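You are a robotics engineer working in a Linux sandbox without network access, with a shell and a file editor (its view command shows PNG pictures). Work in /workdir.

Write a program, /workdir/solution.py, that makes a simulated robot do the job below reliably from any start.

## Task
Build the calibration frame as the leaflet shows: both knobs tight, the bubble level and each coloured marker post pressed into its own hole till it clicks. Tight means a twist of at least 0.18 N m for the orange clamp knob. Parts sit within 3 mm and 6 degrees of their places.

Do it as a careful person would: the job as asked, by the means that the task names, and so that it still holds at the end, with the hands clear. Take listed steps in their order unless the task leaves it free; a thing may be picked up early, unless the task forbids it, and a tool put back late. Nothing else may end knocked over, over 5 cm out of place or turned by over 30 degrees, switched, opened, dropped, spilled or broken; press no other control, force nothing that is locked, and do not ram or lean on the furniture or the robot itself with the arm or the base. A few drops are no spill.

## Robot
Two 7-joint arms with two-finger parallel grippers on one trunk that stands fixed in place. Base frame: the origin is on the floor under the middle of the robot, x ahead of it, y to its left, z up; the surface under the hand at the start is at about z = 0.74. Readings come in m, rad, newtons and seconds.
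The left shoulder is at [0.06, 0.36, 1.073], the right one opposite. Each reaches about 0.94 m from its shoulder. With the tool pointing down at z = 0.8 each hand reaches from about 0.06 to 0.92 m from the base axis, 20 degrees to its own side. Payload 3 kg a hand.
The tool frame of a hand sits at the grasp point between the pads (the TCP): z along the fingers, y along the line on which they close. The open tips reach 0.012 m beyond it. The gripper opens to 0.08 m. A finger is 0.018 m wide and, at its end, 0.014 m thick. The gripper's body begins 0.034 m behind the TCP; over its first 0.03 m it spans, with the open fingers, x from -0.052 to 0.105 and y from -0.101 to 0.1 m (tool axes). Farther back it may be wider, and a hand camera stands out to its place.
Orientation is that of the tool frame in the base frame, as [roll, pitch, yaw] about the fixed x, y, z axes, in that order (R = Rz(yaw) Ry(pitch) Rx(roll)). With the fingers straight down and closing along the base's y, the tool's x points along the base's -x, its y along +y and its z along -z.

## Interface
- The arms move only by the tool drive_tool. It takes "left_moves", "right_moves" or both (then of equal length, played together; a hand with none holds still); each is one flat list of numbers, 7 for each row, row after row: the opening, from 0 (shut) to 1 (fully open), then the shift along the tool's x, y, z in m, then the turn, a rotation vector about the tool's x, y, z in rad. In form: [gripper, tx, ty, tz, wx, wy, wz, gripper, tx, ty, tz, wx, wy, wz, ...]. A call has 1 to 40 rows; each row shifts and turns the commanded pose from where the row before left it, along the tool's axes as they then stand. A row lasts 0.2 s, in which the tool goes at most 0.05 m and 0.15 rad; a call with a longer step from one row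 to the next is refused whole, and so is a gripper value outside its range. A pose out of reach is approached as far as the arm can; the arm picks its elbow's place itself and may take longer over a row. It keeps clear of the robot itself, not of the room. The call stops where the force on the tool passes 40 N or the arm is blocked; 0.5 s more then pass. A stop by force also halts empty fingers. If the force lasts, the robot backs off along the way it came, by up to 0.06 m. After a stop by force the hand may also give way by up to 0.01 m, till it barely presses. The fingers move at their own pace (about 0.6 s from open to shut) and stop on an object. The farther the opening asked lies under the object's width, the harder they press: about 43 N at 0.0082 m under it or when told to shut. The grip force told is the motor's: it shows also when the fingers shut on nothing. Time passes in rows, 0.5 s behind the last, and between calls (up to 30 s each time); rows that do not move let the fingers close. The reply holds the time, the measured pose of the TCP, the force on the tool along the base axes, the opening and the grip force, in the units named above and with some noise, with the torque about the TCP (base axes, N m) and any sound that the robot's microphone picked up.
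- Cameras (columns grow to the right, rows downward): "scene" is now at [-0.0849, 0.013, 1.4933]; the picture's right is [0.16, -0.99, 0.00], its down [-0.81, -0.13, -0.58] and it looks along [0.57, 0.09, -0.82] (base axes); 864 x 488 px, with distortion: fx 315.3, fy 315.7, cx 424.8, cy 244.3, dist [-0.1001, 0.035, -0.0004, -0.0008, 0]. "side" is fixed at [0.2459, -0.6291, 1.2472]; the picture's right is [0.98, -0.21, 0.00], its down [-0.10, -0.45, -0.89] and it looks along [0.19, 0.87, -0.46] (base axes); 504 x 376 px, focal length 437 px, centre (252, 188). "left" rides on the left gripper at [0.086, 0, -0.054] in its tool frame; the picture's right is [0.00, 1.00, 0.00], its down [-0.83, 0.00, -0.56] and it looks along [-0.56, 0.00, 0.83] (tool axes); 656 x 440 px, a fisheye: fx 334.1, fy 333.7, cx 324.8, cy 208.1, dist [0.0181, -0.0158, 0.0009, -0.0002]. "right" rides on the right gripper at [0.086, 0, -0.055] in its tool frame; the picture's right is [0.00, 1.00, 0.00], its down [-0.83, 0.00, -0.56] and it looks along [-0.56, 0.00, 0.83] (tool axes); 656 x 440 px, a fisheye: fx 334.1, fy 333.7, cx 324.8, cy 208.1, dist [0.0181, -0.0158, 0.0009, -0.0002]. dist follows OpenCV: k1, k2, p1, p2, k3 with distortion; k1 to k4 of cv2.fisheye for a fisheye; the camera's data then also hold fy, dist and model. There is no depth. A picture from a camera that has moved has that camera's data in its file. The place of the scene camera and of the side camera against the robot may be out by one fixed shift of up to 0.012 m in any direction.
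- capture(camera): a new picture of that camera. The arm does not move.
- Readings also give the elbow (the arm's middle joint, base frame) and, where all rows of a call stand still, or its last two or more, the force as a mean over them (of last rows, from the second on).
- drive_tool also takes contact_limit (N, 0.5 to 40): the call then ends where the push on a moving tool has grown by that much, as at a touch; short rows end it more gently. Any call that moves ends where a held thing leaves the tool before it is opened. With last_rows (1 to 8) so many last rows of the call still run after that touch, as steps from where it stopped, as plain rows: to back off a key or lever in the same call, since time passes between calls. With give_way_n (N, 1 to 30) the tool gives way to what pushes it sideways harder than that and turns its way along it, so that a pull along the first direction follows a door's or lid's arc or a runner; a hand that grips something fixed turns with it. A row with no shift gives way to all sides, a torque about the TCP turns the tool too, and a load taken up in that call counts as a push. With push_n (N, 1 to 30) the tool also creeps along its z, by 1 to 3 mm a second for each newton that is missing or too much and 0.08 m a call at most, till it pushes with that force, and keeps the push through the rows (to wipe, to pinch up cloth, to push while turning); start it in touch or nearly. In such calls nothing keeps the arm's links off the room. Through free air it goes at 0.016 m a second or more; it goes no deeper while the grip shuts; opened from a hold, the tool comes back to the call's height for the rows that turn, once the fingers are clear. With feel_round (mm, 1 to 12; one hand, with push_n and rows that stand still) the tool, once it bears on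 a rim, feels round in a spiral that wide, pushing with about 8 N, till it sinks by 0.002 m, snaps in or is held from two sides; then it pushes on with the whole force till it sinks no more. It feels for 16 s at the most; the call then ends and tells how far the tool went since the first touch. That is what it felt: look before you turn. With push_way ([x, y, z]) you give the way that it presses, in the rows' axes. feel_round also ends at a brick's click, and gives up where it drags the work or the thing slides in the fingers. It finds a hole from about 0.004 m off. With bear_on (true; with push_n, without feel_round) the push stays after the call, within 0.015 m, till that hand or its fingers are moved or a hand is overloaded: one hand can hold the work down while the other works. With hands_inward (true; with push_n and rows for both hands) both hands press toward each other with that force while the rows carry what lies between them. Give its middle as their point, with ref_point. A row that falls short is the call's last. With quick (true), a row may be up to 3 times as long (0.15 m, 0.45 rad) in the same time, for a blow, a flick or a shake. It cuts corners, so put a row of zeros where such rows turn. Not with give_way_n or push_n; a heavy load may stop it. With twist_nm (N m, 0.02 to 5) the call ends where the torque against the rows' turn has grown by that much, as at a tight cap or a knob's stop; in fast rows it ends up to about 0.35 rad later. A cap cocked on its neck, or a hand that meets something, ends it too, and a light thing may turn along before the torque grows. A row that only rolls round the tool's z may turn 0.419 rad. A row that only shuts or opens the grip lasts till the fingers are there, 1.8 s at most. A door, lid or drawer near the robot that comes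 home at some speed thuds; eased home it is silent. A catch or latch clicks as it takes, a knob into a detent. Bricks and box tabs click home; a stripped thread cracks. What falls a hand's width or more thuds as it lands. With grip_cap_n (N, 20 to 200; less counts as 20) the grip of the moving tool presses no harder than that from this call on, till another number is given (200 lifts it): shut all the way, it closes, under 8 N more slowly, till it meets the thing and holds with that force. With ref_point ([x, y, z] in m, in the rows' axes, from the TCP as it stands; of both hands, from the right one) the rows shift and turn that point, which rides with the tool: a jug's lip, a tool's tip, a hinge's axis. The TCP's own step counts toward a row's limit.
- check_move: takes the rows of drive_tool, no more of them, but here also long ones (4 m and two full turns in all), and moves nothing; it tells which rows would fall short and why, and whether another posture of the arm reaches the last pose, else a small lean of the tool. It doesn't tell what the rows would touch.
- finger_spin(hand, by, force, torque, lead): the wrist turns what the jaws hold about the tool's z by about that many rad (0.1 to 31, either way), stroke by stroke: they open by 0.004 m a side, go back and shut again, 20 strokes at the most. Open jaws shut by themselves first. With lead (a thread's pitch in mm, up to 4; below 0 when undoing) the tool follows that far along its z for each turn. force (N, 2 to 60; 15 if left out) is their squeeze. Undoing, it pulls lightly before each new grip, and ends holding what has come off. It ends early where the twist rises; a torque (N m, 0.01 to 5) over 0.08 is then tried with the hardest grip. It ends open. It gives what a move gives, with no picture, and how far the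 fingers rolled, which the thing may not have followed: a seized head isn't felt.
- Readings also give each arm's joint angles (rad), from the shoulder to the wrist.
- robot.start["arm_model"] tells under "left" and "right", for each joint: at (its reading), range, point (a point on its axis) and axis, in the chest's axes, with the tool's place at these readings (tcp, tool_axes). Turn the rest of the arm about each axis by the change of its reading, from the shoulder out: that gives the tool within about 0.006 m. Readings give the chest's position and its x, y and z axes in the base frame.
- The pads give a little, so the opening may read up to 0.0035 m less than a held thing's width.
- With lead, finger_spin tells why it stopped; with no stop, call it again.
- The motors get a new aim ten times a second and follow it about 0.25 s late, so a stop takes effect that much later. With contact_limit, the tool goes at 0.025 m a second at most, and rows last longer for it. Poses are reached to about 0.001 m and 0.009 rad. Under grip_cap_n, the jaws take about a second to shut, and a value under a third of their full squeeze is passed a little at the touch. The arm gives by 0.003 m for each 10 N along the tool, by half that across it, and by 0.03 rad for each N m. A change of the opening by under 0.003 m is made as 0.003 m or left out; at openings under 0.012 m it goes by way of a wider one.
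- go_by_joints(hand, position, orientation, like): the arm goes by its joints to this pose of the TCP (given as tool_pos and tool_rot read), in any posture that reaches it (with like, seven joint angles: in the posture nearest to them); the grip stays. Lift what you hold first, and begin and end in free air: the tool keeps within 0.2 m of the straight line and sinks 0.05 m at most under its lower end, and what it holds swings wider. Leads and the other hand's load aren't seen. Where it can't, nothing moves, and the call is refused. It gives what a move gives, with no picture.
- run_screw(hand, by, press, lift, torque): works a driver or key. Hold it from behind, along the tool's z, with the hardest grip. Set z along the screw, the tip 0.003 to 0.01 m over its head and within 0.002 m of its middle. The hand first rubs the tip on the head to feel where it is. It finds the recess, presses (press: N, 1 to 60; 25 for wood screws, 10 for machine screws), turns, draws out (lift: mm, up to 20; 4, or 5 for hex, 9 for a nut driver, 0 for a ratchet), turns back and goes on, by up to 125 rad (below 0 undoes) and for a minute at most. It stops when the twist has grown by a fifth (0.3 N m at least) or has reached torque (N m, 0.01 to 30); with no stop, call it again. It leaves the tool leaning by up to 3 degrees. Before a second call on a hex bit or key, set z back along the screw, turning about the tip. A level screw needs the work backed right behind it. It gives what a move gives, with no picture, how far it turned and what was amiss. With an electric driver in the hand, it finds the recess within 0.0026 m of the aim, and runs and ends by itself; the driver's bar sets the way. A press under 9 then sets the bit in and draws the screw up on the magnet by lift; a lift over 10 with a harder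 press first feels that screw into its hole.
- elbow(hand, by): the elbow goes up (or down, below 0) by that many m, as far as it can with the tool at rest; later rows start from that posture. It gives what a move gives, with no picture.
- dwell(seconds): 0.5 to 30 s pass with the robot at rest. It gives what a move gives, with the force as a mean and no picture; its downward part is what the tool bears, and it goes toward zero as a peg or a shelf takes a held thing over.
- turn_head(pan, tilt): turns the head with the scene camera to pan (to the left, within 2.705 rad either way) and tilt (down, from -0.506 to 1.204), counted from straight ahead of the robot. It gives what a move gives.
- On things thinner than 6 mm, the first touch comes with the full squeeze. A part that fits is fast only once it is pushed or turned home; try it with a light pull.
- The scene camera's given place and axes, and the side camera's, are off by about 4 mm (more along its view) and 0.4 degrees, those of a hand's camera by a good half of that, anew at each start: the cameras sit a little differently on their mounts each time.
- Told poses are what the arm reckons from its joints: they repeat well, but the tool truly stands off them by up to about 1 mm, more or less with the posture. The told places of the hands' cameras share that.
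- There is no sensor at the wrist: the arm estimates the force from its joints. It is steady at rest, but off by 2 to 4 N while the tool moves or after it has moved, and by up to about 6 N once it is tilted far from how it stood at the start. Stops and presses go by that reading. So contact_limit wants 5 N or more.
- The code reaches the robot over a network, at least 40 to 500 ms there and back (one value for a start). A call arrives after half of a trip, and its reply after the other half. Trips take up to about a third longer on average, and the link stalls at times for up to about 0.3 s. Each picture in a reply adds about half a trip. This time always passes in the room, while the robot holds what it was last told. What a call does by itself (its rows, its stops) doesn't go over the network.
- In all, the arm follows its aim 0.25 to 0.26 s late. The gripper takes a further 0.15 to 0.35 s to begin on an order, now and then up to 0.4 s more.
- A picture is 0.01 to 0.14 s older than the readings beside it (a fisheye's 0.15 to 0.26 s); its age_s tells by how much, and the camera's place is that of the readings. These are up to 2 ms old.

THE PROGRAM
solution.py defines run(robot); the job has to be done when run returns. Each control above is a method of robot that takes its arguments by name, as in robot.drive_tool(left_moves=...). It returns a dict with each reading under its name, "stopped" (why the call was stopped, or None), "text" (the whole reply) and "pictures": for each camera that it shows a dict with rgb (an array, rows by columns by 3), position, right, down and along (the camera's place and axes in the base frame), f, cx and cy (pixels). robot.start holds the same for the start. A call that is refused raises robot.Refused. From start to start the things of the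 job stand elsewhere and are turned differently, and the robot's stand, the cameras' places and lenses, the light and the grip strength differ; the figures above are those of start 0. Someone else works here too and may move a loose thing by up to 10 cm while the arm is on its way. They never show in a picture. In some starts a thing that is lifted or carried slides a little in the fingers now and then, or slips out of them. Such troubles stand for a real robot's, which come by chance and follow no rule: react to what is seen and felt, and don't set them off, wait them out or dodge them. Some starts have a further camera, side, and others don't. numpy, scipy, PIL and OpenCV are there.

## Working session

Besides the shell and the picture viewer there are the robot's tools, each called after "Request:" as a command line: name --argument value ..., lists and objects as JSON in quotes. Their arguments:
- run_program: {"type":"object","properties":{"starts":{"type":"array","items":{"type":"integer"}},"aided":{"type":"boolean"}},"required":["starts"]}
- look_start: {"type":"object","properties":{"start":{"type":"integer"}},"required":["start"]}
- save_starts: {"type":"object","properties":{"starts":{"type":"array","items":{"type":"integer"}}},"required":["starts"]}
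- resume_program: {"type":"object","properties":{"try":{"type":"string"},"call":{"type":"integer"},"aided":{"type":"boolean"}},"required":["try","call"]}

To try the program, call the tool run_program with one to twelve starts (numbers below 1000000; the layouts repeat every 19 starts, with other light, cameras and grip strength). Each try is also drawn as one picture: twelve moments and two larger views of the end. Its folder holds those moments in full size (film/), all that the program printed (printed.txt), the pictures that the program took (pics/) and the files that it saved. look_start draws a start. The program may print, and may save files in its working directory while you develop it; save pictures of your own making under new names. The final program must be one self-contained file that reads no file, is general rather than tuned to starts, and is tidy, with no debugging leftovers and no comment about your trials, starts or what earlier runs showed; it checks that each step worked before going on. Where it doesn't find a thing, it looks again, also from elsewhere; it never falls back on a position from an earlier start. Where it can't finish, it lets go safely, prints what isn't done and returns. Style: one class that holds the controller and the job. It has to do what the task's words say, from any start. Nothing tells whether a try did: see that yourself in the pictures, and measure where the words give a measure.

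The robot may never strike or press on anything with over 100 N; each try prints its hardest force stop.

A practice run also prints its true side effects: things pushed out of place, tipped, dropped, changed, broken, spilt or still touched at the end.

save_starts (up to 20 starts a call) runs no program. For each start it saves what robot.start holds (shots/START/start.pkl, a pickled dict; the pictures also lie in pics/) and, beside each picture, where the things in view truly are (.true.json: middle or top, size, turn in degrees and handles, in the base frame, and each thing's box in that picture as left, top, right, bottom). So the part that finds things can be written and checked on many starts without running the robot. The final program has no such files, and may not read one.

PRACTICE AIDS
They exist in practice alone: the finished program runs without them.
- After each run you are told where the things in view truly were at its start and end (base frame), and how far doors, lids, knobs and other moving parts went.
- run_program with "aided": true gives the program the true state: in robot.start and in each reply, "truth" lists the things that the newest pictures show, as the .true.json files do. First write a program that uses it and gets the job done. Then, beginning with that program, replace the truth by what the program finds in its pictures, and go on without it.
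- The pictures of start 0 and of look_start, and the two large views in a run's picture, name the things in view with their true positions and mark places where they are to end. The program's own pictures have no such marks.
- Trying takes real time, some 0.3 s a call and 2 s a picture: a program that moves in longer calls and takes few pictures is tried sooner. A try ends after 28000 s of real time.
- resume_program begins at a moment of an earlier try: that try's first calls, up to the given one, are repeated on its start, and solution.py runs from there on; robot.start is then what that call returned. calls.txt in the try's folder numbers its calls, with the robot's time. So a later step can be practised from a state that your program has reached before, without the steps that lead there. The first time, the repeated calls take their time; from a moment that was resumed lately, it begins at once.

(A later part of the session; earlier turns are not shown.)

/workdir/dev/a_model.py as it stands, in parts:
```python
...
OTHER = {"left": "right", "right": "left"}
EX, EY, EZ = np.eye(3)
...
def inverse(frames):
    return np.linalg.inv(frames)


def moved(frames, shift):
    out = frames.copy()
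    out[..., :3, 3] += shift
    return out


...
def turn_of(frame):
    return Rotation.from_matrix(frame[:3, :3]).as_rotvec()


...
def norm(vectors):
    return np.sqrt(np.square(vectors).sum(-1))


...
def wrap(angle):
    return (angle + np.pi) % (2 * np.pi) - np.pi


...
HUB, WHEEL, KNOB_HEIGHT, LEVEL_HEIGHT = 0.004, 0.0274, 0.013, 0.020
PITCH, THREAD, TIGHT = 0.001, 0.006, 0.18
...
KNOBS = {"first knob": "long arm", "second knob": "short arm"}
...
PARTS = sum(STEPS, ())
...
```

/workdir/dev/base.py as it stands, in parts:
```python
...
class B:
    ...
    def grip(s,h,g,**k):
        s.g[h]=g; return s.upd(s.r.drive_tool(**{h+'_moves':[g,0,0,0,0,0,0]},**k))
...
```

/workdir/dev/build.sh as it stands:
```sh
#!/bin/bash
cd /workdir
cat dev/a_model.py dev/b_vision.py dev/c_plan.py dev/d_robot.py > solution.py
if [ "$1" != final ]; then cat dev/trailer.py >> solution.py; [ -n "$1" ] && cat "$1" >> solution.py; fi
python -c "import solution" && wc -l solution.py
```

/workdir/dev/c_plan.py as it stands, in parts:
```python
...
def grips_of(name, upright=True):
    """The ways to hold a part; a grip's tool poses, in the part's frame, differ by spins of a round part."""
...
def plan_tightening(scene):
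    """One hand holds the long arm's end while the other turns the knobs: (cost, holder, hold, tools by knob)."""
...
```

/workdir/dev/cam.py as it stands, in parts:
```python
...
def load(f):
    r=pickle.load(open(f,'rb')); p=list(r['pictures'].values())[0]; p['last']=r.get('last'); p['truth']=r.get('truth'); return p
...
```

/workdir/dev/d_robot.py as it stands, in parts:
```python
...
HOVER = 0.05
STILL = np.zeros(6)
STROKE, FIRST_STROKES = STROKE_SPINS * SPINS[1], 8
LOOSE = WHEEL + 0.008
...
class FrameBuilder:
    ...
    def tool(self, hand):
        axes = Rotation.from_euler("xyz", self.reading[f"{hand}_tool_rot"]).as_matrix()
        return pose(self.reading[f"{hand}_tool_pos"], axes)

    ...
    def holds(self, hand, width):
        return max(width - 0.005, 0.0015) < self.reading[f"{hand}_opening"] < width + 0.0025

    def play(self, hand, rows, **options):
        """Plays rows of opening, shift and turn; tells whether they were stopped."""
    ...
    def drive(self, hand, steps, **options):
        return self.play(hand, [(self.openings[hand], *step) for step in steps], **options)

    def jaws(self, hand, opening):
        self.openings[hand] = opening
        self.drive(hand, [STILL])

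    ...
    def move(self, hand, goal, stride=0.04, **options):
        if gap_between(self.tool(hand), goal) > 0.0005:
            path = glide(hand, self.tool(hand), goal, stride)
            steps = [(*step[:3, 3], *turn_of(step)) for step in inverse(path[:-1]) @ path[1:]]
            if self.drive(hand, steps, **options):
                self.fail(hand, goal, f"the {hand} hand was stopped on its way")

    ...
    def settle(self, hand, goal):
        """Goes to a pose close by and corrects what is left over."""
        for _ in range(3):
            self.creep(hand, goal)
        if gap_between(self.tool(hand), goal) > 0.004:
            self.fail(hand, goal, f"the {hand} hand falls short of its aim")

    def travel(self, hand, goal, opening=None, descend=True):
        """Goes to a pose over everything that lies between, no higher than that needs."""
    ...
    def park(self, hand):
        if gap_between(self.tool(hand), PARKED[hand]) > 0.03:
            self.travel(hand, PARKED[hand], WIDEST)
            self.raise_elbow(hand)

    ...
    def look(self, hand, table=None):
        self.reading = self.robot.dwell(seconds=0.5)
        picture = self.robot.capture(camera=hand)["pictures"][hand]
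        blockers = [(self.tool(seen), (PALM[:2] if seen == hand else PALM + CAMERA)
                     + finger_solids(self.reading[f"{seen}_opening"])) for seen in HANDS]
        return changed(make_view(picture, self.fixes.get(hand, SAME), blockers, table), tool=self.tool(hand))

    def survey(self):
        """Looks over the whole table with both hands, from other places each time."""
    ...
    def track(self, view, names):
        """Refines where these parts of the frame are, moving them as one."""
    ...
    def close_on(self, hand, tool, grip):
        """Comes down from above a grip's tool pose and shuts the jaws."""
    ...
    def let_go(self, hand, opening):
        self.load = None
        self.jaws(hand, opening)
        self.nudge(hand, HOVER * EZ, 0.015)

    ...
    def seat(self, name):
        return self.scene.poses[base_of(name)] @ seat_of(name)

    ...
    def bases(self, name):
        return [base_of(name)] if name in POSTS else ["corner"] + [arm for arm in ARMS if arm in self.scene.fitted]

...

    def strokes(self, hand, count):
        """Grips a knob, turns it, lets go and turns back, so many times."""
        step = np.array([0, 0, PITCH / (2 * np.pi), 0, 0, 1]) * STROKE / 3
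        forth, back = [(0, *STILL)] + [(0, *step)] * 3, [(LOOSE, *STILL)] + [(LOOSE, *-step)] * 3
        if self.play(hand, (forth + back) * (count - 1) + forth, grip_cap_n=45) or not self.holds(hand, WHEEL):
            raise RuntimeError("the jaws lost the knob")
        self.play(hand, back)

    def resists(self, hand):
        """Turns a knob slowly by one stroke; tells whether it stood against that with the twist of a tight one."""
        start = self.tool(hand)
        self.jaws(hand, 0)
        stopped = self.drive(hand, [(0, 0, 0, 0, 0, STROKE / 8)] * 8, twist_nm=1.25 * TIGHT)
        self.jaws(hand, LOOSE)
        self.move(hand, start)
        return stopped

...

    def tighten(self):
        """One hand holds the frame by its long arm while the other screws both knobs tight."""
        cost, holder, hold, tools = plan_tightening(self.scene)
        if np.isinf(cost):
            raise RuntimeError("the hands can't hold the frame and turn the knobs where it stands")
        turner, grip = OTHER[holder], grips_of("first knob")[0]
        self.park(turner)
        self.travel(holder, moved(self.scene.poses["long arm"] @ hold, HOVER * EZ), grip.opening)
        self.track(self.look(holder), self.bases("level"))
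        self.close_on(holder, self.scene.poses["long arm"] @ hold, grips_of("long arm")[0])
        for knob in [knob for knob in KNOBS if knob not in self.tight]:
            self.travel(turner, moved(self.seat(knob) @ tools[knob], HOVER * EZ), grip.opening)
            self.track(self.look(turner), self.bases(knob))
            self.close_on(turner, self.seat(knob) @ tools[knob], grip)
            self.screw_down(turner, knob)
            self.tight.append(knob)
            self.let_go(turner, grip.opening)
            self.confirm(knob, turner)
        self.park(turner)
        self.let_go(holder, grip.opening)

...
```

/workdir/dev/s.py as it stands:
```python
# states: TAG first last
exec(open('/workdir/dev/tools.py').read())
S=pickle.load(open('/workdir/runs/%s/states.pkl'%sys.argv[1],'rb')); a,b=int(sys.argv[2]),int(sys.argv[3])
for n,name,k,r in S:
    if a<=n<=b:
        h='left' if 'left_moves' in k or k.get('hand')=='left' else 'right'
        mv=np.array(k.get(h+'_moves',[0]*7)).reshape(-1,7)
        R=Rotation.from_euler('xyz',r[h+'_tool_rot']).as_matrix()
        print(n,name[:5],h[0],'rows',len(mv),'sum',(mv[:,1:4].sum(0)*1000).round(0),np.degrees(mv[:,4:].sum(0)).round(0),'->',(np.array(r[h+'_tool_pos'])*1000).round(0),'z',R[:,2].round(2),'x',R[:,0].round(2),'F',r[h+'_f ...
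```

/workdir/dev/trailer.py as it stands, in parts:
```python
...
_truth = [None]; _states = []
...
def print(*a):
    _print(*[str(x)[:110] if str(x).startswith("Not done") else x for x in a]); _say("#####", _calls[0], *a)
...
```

Request:
resume_program --try "026_start3" --call 187 --aided true

```text
start 3: the program ran to its end; ended at 551 s after 124 calls; force stops 0; side effects: cf long is still touched; picture: runs/030_start3/film.png
truly, at the start (base frame, m): steel corner piece middle [0.752, 0.173, 0.758], turned -118.0 degrees; long frame arm middle [0.769, 0.538, 0.753], turned 156.0 degrees; short frame arm middle [0.71, 0.359, 0.753], turned -53.0 degrees; orange clamp knob middle [0.619, 0.198, 0.746], turned 14.0 degrees; orange clamp knob middle [0.659, 0.04, 0.746], turned -3.0 degrees; bubble level middle [0.788, 0.053, 0.75], turned -86.0 degrees; yellow marker post middle [0.753, -0.093, 0.748], turned 166.0 degrees; red marker post middle [0.647, -0.13, 0.791], turned 180.0 degrees; green marker post middle [0.546, 0.237, 0.748], turned 132.0 degrees; blue marker post middle [0.743, -0.13, 0.797], turned 180.0 degrees; white marker post middle [0.791, -0.13, 0.785], turned 180.0 degrees; white spacer middle [0.595, -0.425, 0.753], turned -90.0 degrees
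truly, at the end (base frame, m): steel corner piece middle [0.672, 0.052, 0.759], turned 104.0 degrees; long frame arm middle [0.675, 0.159, 0.753], turned 105.0 degrees; short frame arm middle [0.613, 0.004, 0.753], turned -165.0 degrees; orange clamp knob middle [0.642, 0.013, 0.777], turned -168.0 degrees; orange clamp knob middle [0.692, 0.096, 0.772], turned -53.0 degrees; bubble level middle [0.788, 0.053, 0.75], turned -86.0 degrees; yellow marker post middle [0.753, -0.093, 0.748], turned 166.0 degrees; red marker post middle [0.647, -0.13, 0.791], turned 180.0 degrees; green marker post middle [0.546, 0.237, 0.748], turned 132.0 degrees; blue marker post middle [0.743, -0.13, 0.797], turned 180.0 degrees; white marker post middle [0.791, -0.13, 0.785], turned 180.0 degrees; calibration frame leaflet middle [0.986, 0.18, 0.873], turned -104.0 degrees
start [('steel', 104.0, 0.758), ('long ', 105.0, 0.753), ('short', -165.0, 0.753), ('orang', -168.0, 0.777), ('orang', -91.0, 0.777)]
14 False [('steel', 104.0, 0.758), ('long ', 105.0, 0.753), ('short', -165.0, 0.753), ('orang', -168.0, 0.777), ('orang', -92.0, 0.776)]
20 False [('steel', 104.0, 0.758), ('long ', 105.0, 0.753), ('short', -165.0, 0.753), ('orang', -168.0, 0.777), ('orang', -90.0, 0.775)]
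26 False [('steel', 104.0, 0.758), ('long ', 105.0, 0.753), ('short', -165.0, 0.753), ('orang', -168.0, 0.777), ('orang', -91.0, 0.774)]
31 6.5 -0.11 [('steel', 104.0, 0.758), ('long ', 105.0, 0.753), ('short', -165.0, 0.753), ('orang', -168.0, 0.777), ('orang', -31.0, 0.773)]
32 4.7 -0.04 [('steel', 104.0, 0.758), ('long ', 105.0, 0.753), ('short', -165.0, 0.753), ('orang', -168.0, 0.777), ('orang', -91.0, 0.773)]
33 6.7 -0.14 [('steel', 104.0, 0.758), ('long ', 105.0, 0.753), ('short', -165.0, 0.753), ('orang', -168.0, 0.777), ('orang', -151.0, 0.773)]
34 6.8 -0.05 [('steel', 104.0, 0.758), ('long ', 105.0, 0.753), ('short', -165.0, 0.753), ('orang', -168.0, 0.777), ('orang', 149.0, 0.773)]
35 6.8 -0.06 [('steel', 104.0, 0.758), ('long ', 105.0, 0.753), ('short', -165.0, 0.753), ('orang', -168.0, 0.777), ('orang', 90.0, 0.773)]
36 6.0 -0.14 [('steel', 104.0, 0.758), ('long ', 105.0, 0.753), ('short', -165.0, 0.753), ('orang', -168.0, 0.777), ('orang', 30.0, 0.772)]
37 5.3 0.17 [('steel', 104.0, 0.759), ('long ', 105.0, 0.753), ('short', -165.0, 0.753), ('orang', -168.0, 0.777), ('orang', -26.0, 0.772)]
38 3.7 0.17 [('steel', 104.0, 0.759), ('long ', 105.0, 0.753), ('short', -165.0, 0.753), ('orang', -168.0, 0.777), ('orang', -43.0, 0.772)]
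39 5.1 0.14 [('steel', 104.0, 0.759), ('long ', 105.0, 0.753), ('short', -165.0, 0.753), ('orang', -168.0, 0.777), ('orang', -48.0, 0.772)]
40 2.7 0.25 [('steel', 104.0, 0.759), ('long ', 105.0, 0.753), ('short', -165.0, 0.753), ('orang', -168.0, 0.777), ('orang', -51.0, 0.772)]
41 2.9 0.29 [('steel', 104.0, 0.759), ('long ', 105.0, 0.753), ('short', -165.0, 0.753), ('orang', -168.0, 0.777), ('orang', -53.0, 0.772)]
[True, True, True]
calls 124 pics 12 sim 551 real 432 cpu 39 asides 0
```

```bash
cd /workdir; cat dev/t11.py; python dev/t11.py 026; cat > dev/t26.py <<'EOF'
exec(open('/workdir/dev/tools.py').read())
for d in sorted(glob.glob('/workdir/runs/%s_start*/states.pkl'%sys.argv[1])):
    S=pickle.load(open(d,'rb')); out=[]
    for i,(n,name,k,r) in enumerate(S):
        if 'twist_nm' in k:
            h='left' if 'left_moves' in k else 'right'; p=S[i-1][3]
            out.append('%s %.0f° %.2f>%.2f'%('S' if r['stopped'] else '-',np.degrees(wrap(p[h+'_tool_rot'][2]-r[h+'_tool_rot'][2])),p[h+'_ft_torque'][2],r[h+'_ft_torque'][2])); g=r[h+'_finger_force']
        if 'grip_cap_n' in k and len(k.get('left_moves',k.get('right_moves')))==28:
            h='left' if 'left_moves' in k else 'right'; out.append('[%.2f]'%r[h+'_ft_torque'][2])
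    if out: print(d.split('/')[-2],'g=%.0f'%g,' '.join(out))
EOF
python dev/t26.py 026
```

```text
exec(open('/workdir/dev/tools.py').read())
for d in sorted(glob.glob('/workdir/runs/%s_start*'%sys.argv[1])):
    r=Run(d.split('/')[-1]); st=pickle.load(open(d+'/states.pkl','rb')); hist={}
    g=max(max(x[3]['left_finger_force'],x[3]['right_finger_force']) for x in st)
    for n,p in enumerate(r.pics):
        t=p[4] or []
        c=[x for x in t if 'corner' in x['name']]
        if not c: continue
        C=true_poses(c)['corner']
        for x in t:
            if 'knob' in x['name'] and x['centre'][2]>0.765:
                loc=carry(inverse(C),x['centre']); k=int(loc[1]>loc[0])
                row=(round(x['centre'][2]*1000-740),int((x['yaw']-c[0]['yaw'])%360))
                h=hist.setdefault(k,[])
                if not h or h[-1][0]!=row[0] or abs(h[-1][1]-row[1])>1: h.append(row)
    print(d[-7:],'g=%.0f'%g,*['k%d %s total %d'%(k+1,h,([a for a in h if a[0]>50][-1][1]-h[-1][1])%360) for k,h in sorted(hist.items())])
_start0 g=44 k1 [(60, 253), (37, 133), (32, 133)] total 120 k2 [(62, 2), (37, 240), (32, 309)] total 53
start10 g=45 k1 [(62, 83), (37, 327), (32, 344)] total 99 k2 [(61, 274), (37, 149), (32, 228)] total 46
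start11 g=26 k1 [(60, 33), (37, 270), (32, 337)] total 56 k2 [(63, 311), (37, 194), (32, 282)] total 29
026_start0 g=43 S 32° -0.01>-0.21 [0.44] S 1° 0.02>-0.04 [0.37] S 1° 0.12>-0.25 [0.46] S 23° -0.06>-0.35 [0.33] S 1° -0.18>-0.28 [0.47] S 0° 0.04>-0.18 [0.50]
026_start10 g=44 S 36° -0.13>-0.21 [0.27] S 1° -0.10>-0.28 [0.20] S 1° -0.15>-0.23 [0.14] S 14° -0.05>-0.21 [0.18] S 13° -0.25>-0.33 [0.33] S 3° 0.10>-0.41 [0.31]
026_start11 g=25 S 5° -0.16>0.17 [0.19] S 2° -0.18>-0.30 [0.07] S 1° -0.09>-0.06 [0.23] S 29° -0.01>-0.23 [-0.02] S 4° -0.10>0.02 [-0.14] S 6° -0.12>-0.09 [-0.15]
026_start2 g=21 S 7° -0.11>-0.04 [0.27] S 3° -0.04>-0.21 [0.17] S 2° -0.08>-0.02 [0.12] S 8° 0.00>-0.14 [0.11] S 14° -0.06>-0.08 [0.01] S 16° -0.09>-0.16 [0.14]
026_start3 g=34 S 6° -0.27>0.00 [0.19] S 1° -0.02>-0.31 [0.22] S 2° -0.12>-0.19 [0.18] S 2° -0.18>-0.25 [0.31] S 1° 0.00>-0.24 [0.30] S 0° -0.25>-0.11 [0.14]
026_start5 g=30 S 15° 0.01>0.11 [0.42] S 1° 0.03>-0.16 [0.33] S 1° 0.05>0.00 [0.30] S 16° 0.00>-0.15 [0.31] S 5° -0.16>-0.09 [0.12] S 7° 0.22>0.05 [0.19]
026_start6 g=26 S 5° -0.04>-0.03 [0.04] S 7° 0.17>0.02 [0.15] S 14° 0.03>-0.09 [0.28] S 23° -0.05>-0.15 [0.03] S 3° -0.04>-0.10 [-0.03] S 5° -0.05>0.15 [0.01]
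026_start7 g=28 S 26° 0.01>-0.15 [0.23] S 1° 0.14>-0.04 [-0.06] S 7° -0.01>0.12 [0.07] S 15° -0.05>-0.06 [-0.11] S 5° 0.03>0.04 [-0.04] S 7° -0.10>-0.09 [-0.09]
026_start9 g=27 S 24° -0.01>-0.15 [0.35] S 0° 0.16>0.12 [0.20] S 1° 0.07>0.02 [0.11] S 9° -0.14>-0.16 [0.10] S 4° 0.00>0.07 [0.20] S 6° -0.09>-0.10 [0.03]Traceback (most recent call last):
  File "/workdir/dev/t11.py", line 3, in <module>
    r=Run(d.split('/')[-1]); st=pickle.load(open(d+'/states.pkl','rb')); hist={}
  File "<string>", line 48, in __init__
FileNotFoundError: [Errno 2] No such file or directory: '/workdir/runs/026_start12/data.pkl'
```

```bash
cd /workdir; sed -i "s#runs/%s_start\*'%sys.argv\[1\])):#runs/%s_start*/data.pkl'%sys.argv[1])):\n    d=d[:-9]#" dev/t11.py; python dev/t11.py 026; grep -n "tighten" runs/026_start2/log.txt; cat > dev/m_knob.py <<'EOF'
def _main(b):
    b.placed = set(PARTS[:4])
    b.survey()
    cost, holder, hold, tools = plan_tightening(b.scene); grip = grips_of("first knob")[0]; turner = OTHER[holder]
    def yaw(knob):
        b.robot.capture(camera=turner); tr = _truth[0]; c = [x for x in tr if "corner" in x["name"]][0]
        k = min([x for x in tr if "knob" in x["name"]], key=lambda x: norm(np.array(x["centre"]) - b.seat(knob)[:3, 3]))
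        return int((k["yaw"] - c["yaw"]) % 360)
    def test(nm):
        start = b.tool(turner); b.jaws(turner, 0)
        s = b.drive(turner, [(0, 0, 0, 0, 0, STROKE / 8)] * 8, twist_nm=nm)
        a = np.degrees(norm(turn_of(inverse(start) @ b.tool(turner))))
        b.jaws(turner, LOOSE); b.move(turner, start)
        return "%.2f:%s%.0f" % (nm, "S" if s else "-", a), s
    b.travel(holder, moved(b.scene.poses["long arm"] @ hold, HOVER * EZ), grip.opening)
    b.track(b.look(holder), b.bases("level"))
    b.close_on(holder, b.scene.poses["long arm"] @ hold, grips_of("long arm")[0])
    for knob in KNOBS:
        b.travel(turner, moved(b.seat(knob) @ tools[knob], HOVER * EZ), grip.opening)
        b.track(b.look(turner), b.bases(knob))
        b.close_on(turner, b.seat(knob) @ tools[knob], grip)
        y = yaw(knob); out = []; done = 8 * 60
        for nm in (0.03, 0.06, 0.09, 0.12, 0.15, 0.03, 0.06, 0.09, 0.12, 0.15):
            out.append(test(nm)[0]); y2 = yaw(knob); done += (y - y2 + 20) % 360 - 20; y = y2
        print(knob, "free", *out, done)
        b.strokes(turner, (35 * 60 - done) // 60); out = [yaw(knob)]
        for nm in (0.15, 0.15, 0.15, 0.15, 0.2, 0.2, 0.25, 0.25, 0.3, 0.3, 0.35, 0.35, 0.4, 0.4, 0.5, 0.5, 0.6, 0.8):
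            out += [test(nm)[0], yaw(knob)]
        print(knob, "tight", *out)
        b.let_go(turner, grip.opening)
EOF
dev/build.sh dev/m_knob.py
```

```text
_start0 g=44 k1 [(60, 253), (37, 133), (32, 133)] total 120 k2 [(62, 2), (37, 240), (32, 309)] total 53
start10 g=45 k1 [(62, 83), (37, 327), (32, 344)] total 99 k2 [(61, 274), (37, 149), (32, 228)] total 46
start11 g=26 k1 [(60, 33), (37, 270), (32, 337)] total 56 k2 [(63, 311), (37, 194), (32, 282)] total 29
_start2 g=22 k1 [(61, 337), (37, 208), (32, 279)] total 58 k2 [(63, 47), (37, 285), (32, 15)] total 32
_start3 g=35 k1 [(63, 283), (37, 164), (32, 211)] total 72 k2 [(63, 209), (37, 87), (32, 172)] total 37
_start5 g=31 k1 [(62, 82), (37, 322), (32, 6)] total 76 k2 [(57, 46), (37, 285), (32, 8)] total 38
_start6 g=27 k1 [(59, 300), (37, 179), (32, 241)] total 59 k2 [(61, 204), (37, 88), (32, 176)] total 28
_start7 g=29 k1 [(61, 231), (37, 120), (32, 174)] total 57 k2 [(61, 159), (37, 45), (32, 132)] total 27
_start9 g=28 k1 [(61, 307), (37, 180), (32, 239)] total 68 k2 [(63, 150), (37, 29), (32, 114)] total 36
67:171 292s tighten()
1834 solution.py
```

Request:
resume_program --try "026_start2" --call 170 --aided true

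```text
start 2: the program ran to its end; ended at 716 s after 268 calls; force stops 1, the hardest at 40 N; side effects: cf long is still touched; cf short is still touched; picture: runs/031_start2/film.png
truly, at the start (base frame, m): steel corner piece middle [0.632, 0.019, 0.758], turned -174.0 degrees; long frame arm middle [0.672, 0.282, 0.753], turned 60.0 degrees; short frame arm middle [0.505, 0.021, 0.753], turned 100.0 degrees; orange clamp knob middle [0.524, 0.234, 0.746], turned 82.0 degrees; orange clamp knob middle [0.786, 0.149, 0.746], turned -162.0 degrees; bubble level middle [0.834, -0.157, 0.75], turned 131.0 degrees; yellow marker post middle [0.583, -0.136, 0.748], turned 20.0 degrees; red marker post middle [0.597, -0.28, 0.791], turned 180.0 degrees; green marker post middle [0.573, -0.38, 0.748], turned -121.0 degrees; blue marker post middle [0.693, -0.28, 0.797], turned -180.0 degrees; white marker post middle [0.741, -0.28, 0.785], turned -180.0 degrees; white spacer middle [0.545, -0.575, 0.753], turned -90.0 degrees; calibration frame leaflet middle [0.942, 0.106, 0.873], turned -89.0 degrees; battery pack middle [0.635, -0.6, 0.751], turned -90.0 degrees; white spacer middle [0.545, -0.63, 0.753], turned -90.0 degrees; motor board middle [0.725, -0.6, 0.749], turned -90.0 degrees
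truly, at the end (base frame, m): steel corner piece middle [0.599, -0.015, 0.759], turned 121.0 degrees; long frame arm middle [0.571, 0.089, 0.753], turned 121.0 degrees; short frame arm middle [0.555, -0.077, 0.753], turned -149.0 degrees; orange clamp knob middle [0.605, 0.033, 0.772], turned 33.0 degrees; orange clamp knob middle [0.582, -0.062, 0.776], turned -95.0 degrees; bubble level middle [0.834, -0.157, 0.75], turned 131.0 degrees; yellow marker post middle [0.583, -0.136, 0.748], turned 20.0 degrees; red marker post middle [0.597, -0.28, 0.791], turned 180.0 degrees; green marker post middle [0.573, -0.38, 0.748], turned -121.0 degrees; blue marker post middle [0.693, -0.28, 0.797], turned -180.0 degrees; white marker post middle [0.741, -0.28, 0.785], turned -180.0 degrees; calibration frame leaflet middle [0.942, 0.106, 0.873], turned -89.0 degrees
first knob free 0.03:S4 0.06:S7 0.09:S45 0.12:S34 0.15:-60 0.03:S37 0.06:S13 0.09:-60 0.12:S18 0.15:S46 804
first knob tight 59 0.15:S60 0 0.15:S33 327 0.15:S10 320 0.15:S15 315 0.20:S4 314 0.20:S27 304 0.25:S5 297 0.25:S6 296 0.30:S13 287 0.30:S56 281 0.35:S51 280 0.35:S21 279 0.40:S56 278 0.40:-60 276 0.50:S31 275 0.50:-60 273 0.60:-60 272 0.80:-60 271
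second knob free 0.03:S3 0.06:S6 0.09:-60 0.12:-60 0.15:S10 0.03:S0 0.06:S21 0.09:S29 0.12:-60 0.15:S15 750
Traceback (most recent call last):
  File "solution.py", line 1797, in run
    globals().get("_main", lambda b: b.run())(b)
    ~~~~~~~~~~~~~~~~~~~~~~~~~~~~~~~~~~~~~~~~~^^^
  File "solution.py", line 1830, in _main
    b.strokes(turner, (35 * 60 - done) // 60); out = [yaw(knob)]
    ~~~~~~~~~^^^^^^^^^^^^^^^^^^^^^^^^^^^^^^^^
  File "solution.py", line 1593, in strokes
    raise RuntimeError("the jaws lost the knob")
RuntimeError: the jaws lost the knob

calls 268 pics 13 sim 716 real 852 cpu 39 asides 0
```

```bash
cd /workdir; grep -v "fit p" runs/031_start2/log.txt | cut -c1-200 | tail -22; python dev/s.py 031_start2 258 268 j | cut -c1-280
```

```text
0 292s survey()
45  lower(left,0.7707,0.0050) -> -0.0005  z=30.2 F=[1.5, -0.1, -0.6] o=41.5 g=0.1
47 close_on(left,<[521.6, 171.0, 770.7] y119 t25>,.) -> None  z=30.2 F=[1.4, -0.6, -0.5] o=25.7 g=21.2
54  lower(right,0.7803,0.0050) -> -0.0001  z=40.2 F=[0.2, 1.6, 2.7] o=41.0 g=0.1
56 close_on(right,<[601.7, 28.5, 780.3] y-76 t0>,.) -> None  z=40.2 F=[-0.8, 1.5, 2.7] o=26.5 g=20.9
##### 107 first knob free 0.03:S4 0.06:S7 0.09:S45 0.12:S34 0.15:-60 0.03:S37 0.06:S13 0.09:-60 0.12:S18 0.15:S46 804
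##### 204 first knob tight 59 0.15:S60 0 0.15:S33 327 0.15:S10 320 0.15:S15 315 0.20:S4 314 0.20:S27 304 0.25:S5 297 0.25:S6 296 0.30:S13 287 0.30:S56 281 0.35:S51 280 0.35:S21 279 0.40:S56 278 0.40:-
214  lower(right,0.7803,0.0050) -> -0.0003  z=40.0 F=[-0.1, 1.3, 1.9] o=41.8 g=0.2
216 close_on(right,<[574.8, -65.6, 780.3] y-76 t0>,.) -> None  z=39.5 F=[0.0, 1.3, 1.3] o=27.2 g=20.7
##### 267 second knob free 0.03:S3 0.06:S6 0.09:-60 0.12:-60 0.15:S10 0.03:S0 0.06:S21 0.09:S29 0.12:-60 0.15:S15 750
   ! 268 ['stopped in row 32 (right hand): the force on the tool passed its limit at 40 N (the readings are from after the stop)']
##### 268 Traceback (most recent call last):
  File "solution.py", line 1797, in run
    globals().get("_main", lambda b: b.run())(b)
    ~~~~~~~~~~~~~~~~~~~~~~~~~~~~~~~~~~~~~~~~~^^^
  File "solution.py", line 1830, in _main
    b.strokes(turner, (35 * 60 - done) // 60); out = [yaw(knob)]
    ~~~~~~~~~^^^^^^^^^^^^^^^^^^^^^^^^^^^^^^^^
  File "solution.py", line 1593, in strokes
    raise RuntimeError("the jaws lost the knob")
RuntimeError: the jaws lost the knob

258 drive r rows 1 sum [0. 0. 0.] [0. 0. 0.] -> [578. -67. 778.] z [-0.01 -0.   -1.  ] x [ 0.24 -0.97  0.  ] F [1.0, 2.0, 1.8] o 0.0267  [0.152, 0.663, 0.351, 2.0, -0.41, 0.555, -1.031]
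259 drive r rows 8 sum [0. 0. 0.] [ 0.  0. 60.] -> [576. -65. 778.] z [-0.01 -0.   -1.  ] x [-0.72 -0.7   0.01] F [-7.4, -0.6, 3.6] o 0.0267  [0.353, 0.628, 0.157, 2.016, -0.176, 0.522, -0.14]
260 drive r rows 1 sum [0. 0. 0.] [0. 0. 0.] -> [576. -65. 778.] z [-0.01 -0.   -1.  ] x [-0.72 -0.7   0.01] F [1.4, -0.2, 1.8] o 0.0357  [0.354, 0.627, 0.157, 2.018, -0.176, 0.52, -0.136]
261 drive r rows 9 sum [ 1. -3. -0.] [  0.   0. -60.] -> [582. -68. 779.] z [-0.01 -0.   -1.  ] x [ 0.24 -0.97  0.  ] F [0.0, 2.3, 1.4] o 0.0357  [0.145, 0.667, 0.353, 1.991, -0.414, 0.557, -1.033]
263 drive r rows 1 sum [0. 0. 0.] [0. 0. 0.] -> [580. -69. 778.] z [-0.01 -0.   -1.  ] x [ 0.25 -0.97  0.  ] F [-2.6, 1.6, 2.6] o 0.0265  [0.145, 0.665, 0.353, 1.998, -0.414, 0.555, -1.035]
264 drive r rows 8 sum [0. 0. 0.] [ 0.  0. 60.] -> [579. -69. 778.] z [-0.01  0.   -1.  ] x [-0.02 -1.    0.  ] F [0.4, 0.3, 1.8] o 0.0265 stopped in row 4 (right hand): the torque grew by the amount asked; th [0.195, 0.651, 0.304, 2.007, -0.354, 0.539, -0.799]
265 drive r rows 1 sum [0. 0. 0.] [0. 0. 0.] -> [579. -68. 778.] z [-0.01  0.   -1.  ] x [-0.02 -1.    0.  ] F [0.2, 1.9, 1.2] o 0.0355  [0.195, 0.651, 0.304, 2.007, -0.354, 0.539, -0.798]
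266 drive r rows 3 sum [-0. -3. -0.] [  0.   0. -15.] -> [582. -68. 778.] z [-0. -0. -1.] x [ 0.24 -0.97  0.  ] F [0.7, 1.5, 0.7] o 0.0355  [0.147, 0.667, 0.351, 1.993, -0.414, 0.557, -1.026]
268 drive r rows 40 sum [0. 0. 0.] [ 0.  0. -0.] -> [581. -70. 778.] z [-0.   -0.01 -1.  ] x [ 0.06 -1.    0.01] F [0.0, 2.7, 1.8] o 0.035 stopped in row 32 (right hand): the force on the tool passed its limit [0.171, 0.66, 0.325, 1.997, -0.394, 0.552, -0.855]
```

View /workdir/runs/031_start2/film.png

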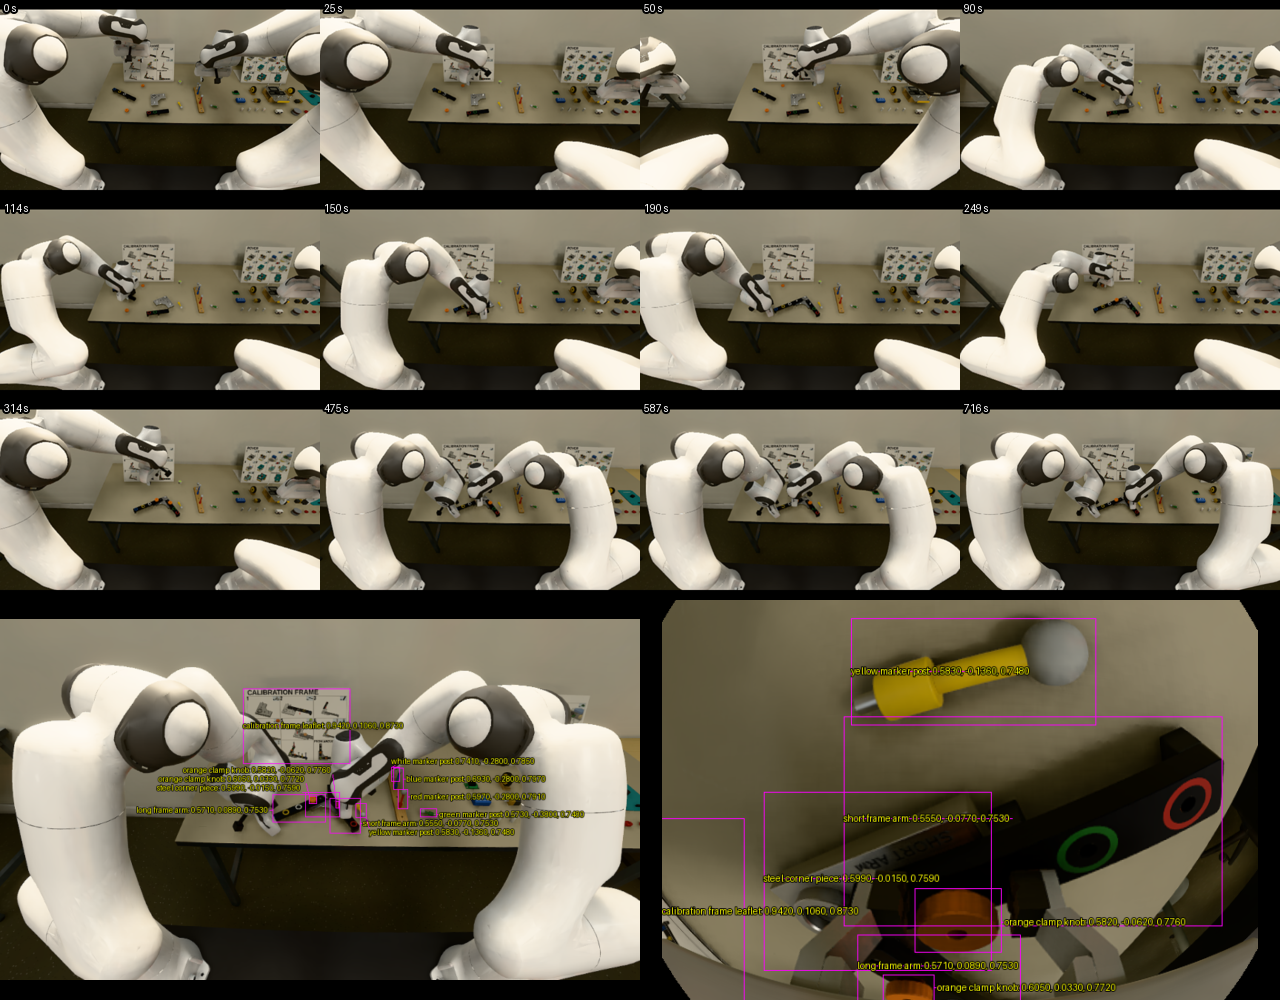

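```bash
cd /workdir; python - <<'EOF'
p='dev/d_robot.py'; s=open(p).read()
def rep(a,b,n=1):
    global s
    assert s.count(a)==n,(a,s.count(a)); s=s.replace(a,b)
a=s.index("    def strokes(self"); b=s.index("    def tighten")
s=s[:a]+'''    def strokes(self, hand, count, lean=0.0):
        """Grips a knob, leans on it by so much, turns it, lets go and turns back, so many times."""
        step, push = np.array([0, 0, PITCH / (2 * np.pi), 0, 0, 1]) * STROKE / 3, np.array([0, 0, lean, 0, 0, 0])
        forth = [(0, *STILL), (0, *push)] + [(0, *step)] * 3
        back = [(0, *-push), (LOOSE, *STILL)] + [(LOOSE, *-step)] * 3
        if self.play(hand, (forth + back) * (count - 1) + forth, grip_cap_n=200) or not self.holds(hand, WHEEL):
            raise RuntimeError("the jaws lost the knob")
        self.play(hand, back)

    def resists(self, hand, tool):
        """Turns a knob slowly by one stroke; tells whether it stood against that with more than the tight twist."""
        self.jaws(hand, 0)
        stopped = self.drive(hand, [(0, 0, 0, 0, 0, STROKE / 8)] * 8, twist_nm=1.5 * TIGHT)
        self.jaws(hand, LOOSE)
        self.move(hand, tool)
        self.settle(hand, tool)
        return stopped

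    def screw_down(self, hand, knob, tool):
        """Runs a knob down its thread, leaning on it so that the corner stays square, until it is tight."""
        self.strokes(hand, int(2 * np.pi * THREAD / PITCH / STROKE) - FIRST_STROKES - 3)
        stops = 0
        for _ in range(8):
            self.settle(hand, tool)
            self.strokes(hand, 5, 0.0035)
            stops = stops + 1 if self.resists(hand, tool) else 0
            if stops == 2:
                return
        raise RuntimeError(f"the {knob} does not get tight")

'''+s[b:]
rep('''            self.close_on(turner, self.seat(knob) @ tools[knob], grip)
            self.screw_down(turner, knob)
''','''            tool = moved(self.seat(knob) @ tools[knob], 0.0015 * EZ)
            self.close_on(turner, tool, grip)
            self.screw_down(turner, knob, tool)
''')
open(p,'w').write(s)
EOF
grep -n "grip_cap" dev/*.py | head
cat > dev/m_knob.py <<'EOF'
def _main(b):
    b.placed = set(PARTS[:4])
    b.survey()
    cost, holder, hold, tools = plan_tightening(b.scene); grip = grips_of("first knob")[0]; turner = OTHER[holder]
    def yaw(knob):
        b.robot.capture(camera=turner); tr = _truth[0]; c = [x for x in tr if "corner" in x["name"]][0]
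        k = min([x for x in tr if "knob" in x["name"]], key=lambda x: norm(np.array(x["centre"]) - b.seat(knob)[:3, 3]))
        return int((k["yaw"] - c["yaw"]) % 360)
    def test(nm):
        start = b.tool(turner); b.jaws(turner, 0)
        s = b.drive(turner, [(0, 0, 0, 0, 0, STROKE / 8)] * 8, twist_nm=nm)
        a = np.degrees(norm(turn_of(inverse(start) @ b.tool(turner))))
        b.jaws(turner, LOOSE); b.move(turner, tool); b.settle(turner, tool)
        return "%.2f:%s%.0f" % (nm, "S" if s else "-", a), s
    b.travel(holder, moved(b.scene.poses["long arm"] @ hold, HOVER * EZ), grip.opening)
    b.track(b.look(holder), b.bases("level"))
    b.close_on(holder, b.scene.poses["long arm"] @ hold, grips_of("long arm")[0])
    for knob in KNOBS:
        b.travel(turner, moved(b.seat(knob) @ tools[knob], HOVER * EZ), grip.opening)
        b.track(b.look(turner), b.bases(knob))
        tool = moved(b.seat(knob) @ tools[knob], 0.0015 * EZ)
        b.close_on(turner, tool, grip)
        if knob == "first knob":
            b.screw_down(turner, knob, tool); print(knob, yaw(knob), [(x["name"][:5], x["yaw"]) for x in _truth[0] if "frame arm" in x["name"] or "corner" in x["name"]])
        else:
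            b.strokes(turner, 27); out = [yaw(knob)]
            for nm in (0.2, 0.2, 0.2, 0.25, 0.25, 0.3, 0.3, 0.35, 0.35, 0.4, 0.4, 0.5, 0.5, 0.6):
                out += [test(nm)[0], yaw(knob)]
            b.strokes(turner, 5)
            print(knob, "tight", *out, yaw(knob))
        b.let_go(turner, grip.opening)
    b.park(turner); b.let_go(holder, grip.opening)
EOF
dev/build.sh dev/m_knob.py
```

```text
dev/d_robot.py:436:        if self.play(hand, (forth + back) * (count - 1) + forth, grip_cap_n=200) or not self.holds(hand, WHEEL):
dev/t26.py:8:        if 'grip_cap_n' in k and len(k.get('left_moves',k.get('right_moves')))==28:
1840 solution.py
```

Request:
resume_program --try "026_start2" --call 170 --aided true

```text
start 2: the program ran to its end; ended at 769 s after 223 calls; force stops 0; side effects: none; picture: runs/032_start2/film.png
truly, at the start (base frame, m): steel corner piece middle [0.632, 0.019, 0.758], turned -174.0 degrees; long frame arm middle [0.672, 0.282, 0.753], turned 60.0 degrees; short frame arm middle [0.505, 0.021, 0.753], turned 100.0 degrees; orange clamp knob middle [0.524, 0.234, 0.746], turned 82.0 degrees; orange clamp knob middle [0.786, 0.149, 0.746], turned -162.0 degrees; bubble level middle [0.834, -0.157, 0.75], turned 131.0 degrees; yellow marker post middle [0.583, -0.136, 0.748], turned 20.0 degrees; red marker post middle [0.597, -0.28, 0.791], turned 180.0 degrees; green marker post middle [0.573, -0.38, 0.748], turned -121.0 degrees; blue marker post middle [0.693, -0.28, 0.797], turned -180.0 degrees; white marker post middle [0.741, -0.28, 0.785], turned -180.0 degrees; white spacer middle [0.545, -0.575, 0.753], turned -90.0 degrees; calibration frame leaflet middle [0.942, 0.106, 0.873],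 turned -89.0 degrees; battery pack middle [0.635, -0.6, 0.751], turned -90.0 degrees; white spacer middle [0.545, -0.63, 0.753], turned -90.0 degrees; motor board middle [0.725, -0.6, 0.749], turned -90.0 degrees
truly, at the end (base frame, m): steel corner piece middle [0.592, -0.018, 0.759], turned 118.0 degrees; long frame arm middle [0.568, 0.087, 0.753], turned 119.0 degrees; short frame arm middle [0.546, -0.079, 0.753], turned -151.0 degrees; orange clamp knob middle [0.601, 0.03, 0.772], turned 28.0 degrees; orange clamp knob middle [0.572, -0.063, 0.772], turned 129.0 degrees; bubble level middle [0.834, -0.157, 0.75], turned 131.0 degrees; yellow marker post middle [0.583, -0.136, 0.748], turned 20.0 degrees; red marker post middle [0.597, -0.28, 0.791], turned 180.0 degrees; green marker post middle [0.573, -0.38, 0.748], turned -121.0 degrees; blue marker post middle [0.693, -0.28, 0.797], turned -180.0 degrees; white marker post middle [0.741, -0.28, 0.785], turned -180.0 degrees; calibration frame leaflet middle [0.942, 0.106, 0.873], turned -89.0 degrees; white spacer middle [0.545, -0.575, 0.753], turned -90.0 degrees; white spacer middle [0.545, -0.63, 0.753], turned -90.0 degrees
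first knob 270 [('steel', 118.0), ('long ', 119.0), ('short', -151.0)]
second knob tight 90 0.20:S58 33 0.20:S5 25 0.20:S8 22 0.25:S10 21 0.25:S10 21 0.30:S12 20 0.30:S14 20 0.35:S43 19 0.35:S14 19 0.40:-60 19 0.40:S14 18 0.50:-60 18 0.50:-60 18 0.60:-60 17 11
calls 223 pics 13 sim 769 real 1207 cpu 45 asides 0
```

```bash
cd /workdir; python - <<'EOF'
p='dev/d_robot.py'; s=open(p).read()
def rep(a,b,n=1):
    global s
    assert s.count(a)==n,(a,s.count(a)); s=s.replace(a,b)
rep("grip_cap_n=200) or not","grip_cap_n=34) or not")
rep("        self.play(hand, back)\n","        self.play(hand, back, grip_cap_n=200)\n")
rep("twist_nm=1.5 * TIGHT","twist_nm=1.25 * TIGHT")
rep('''            self.strokes(hand, 5, 0.0035)
            stops = stops + 1 if self.resists(hand, tool) else 0
            if stops == 2:
''','''            self.strokes(hand, 5, 0.0035)
            stops += self.resists(hand, tool)
            if stops == 3:
''')
open(p,'w').write(s)
EOF
dev/build.sh
```

```text
1808 solution.py
```

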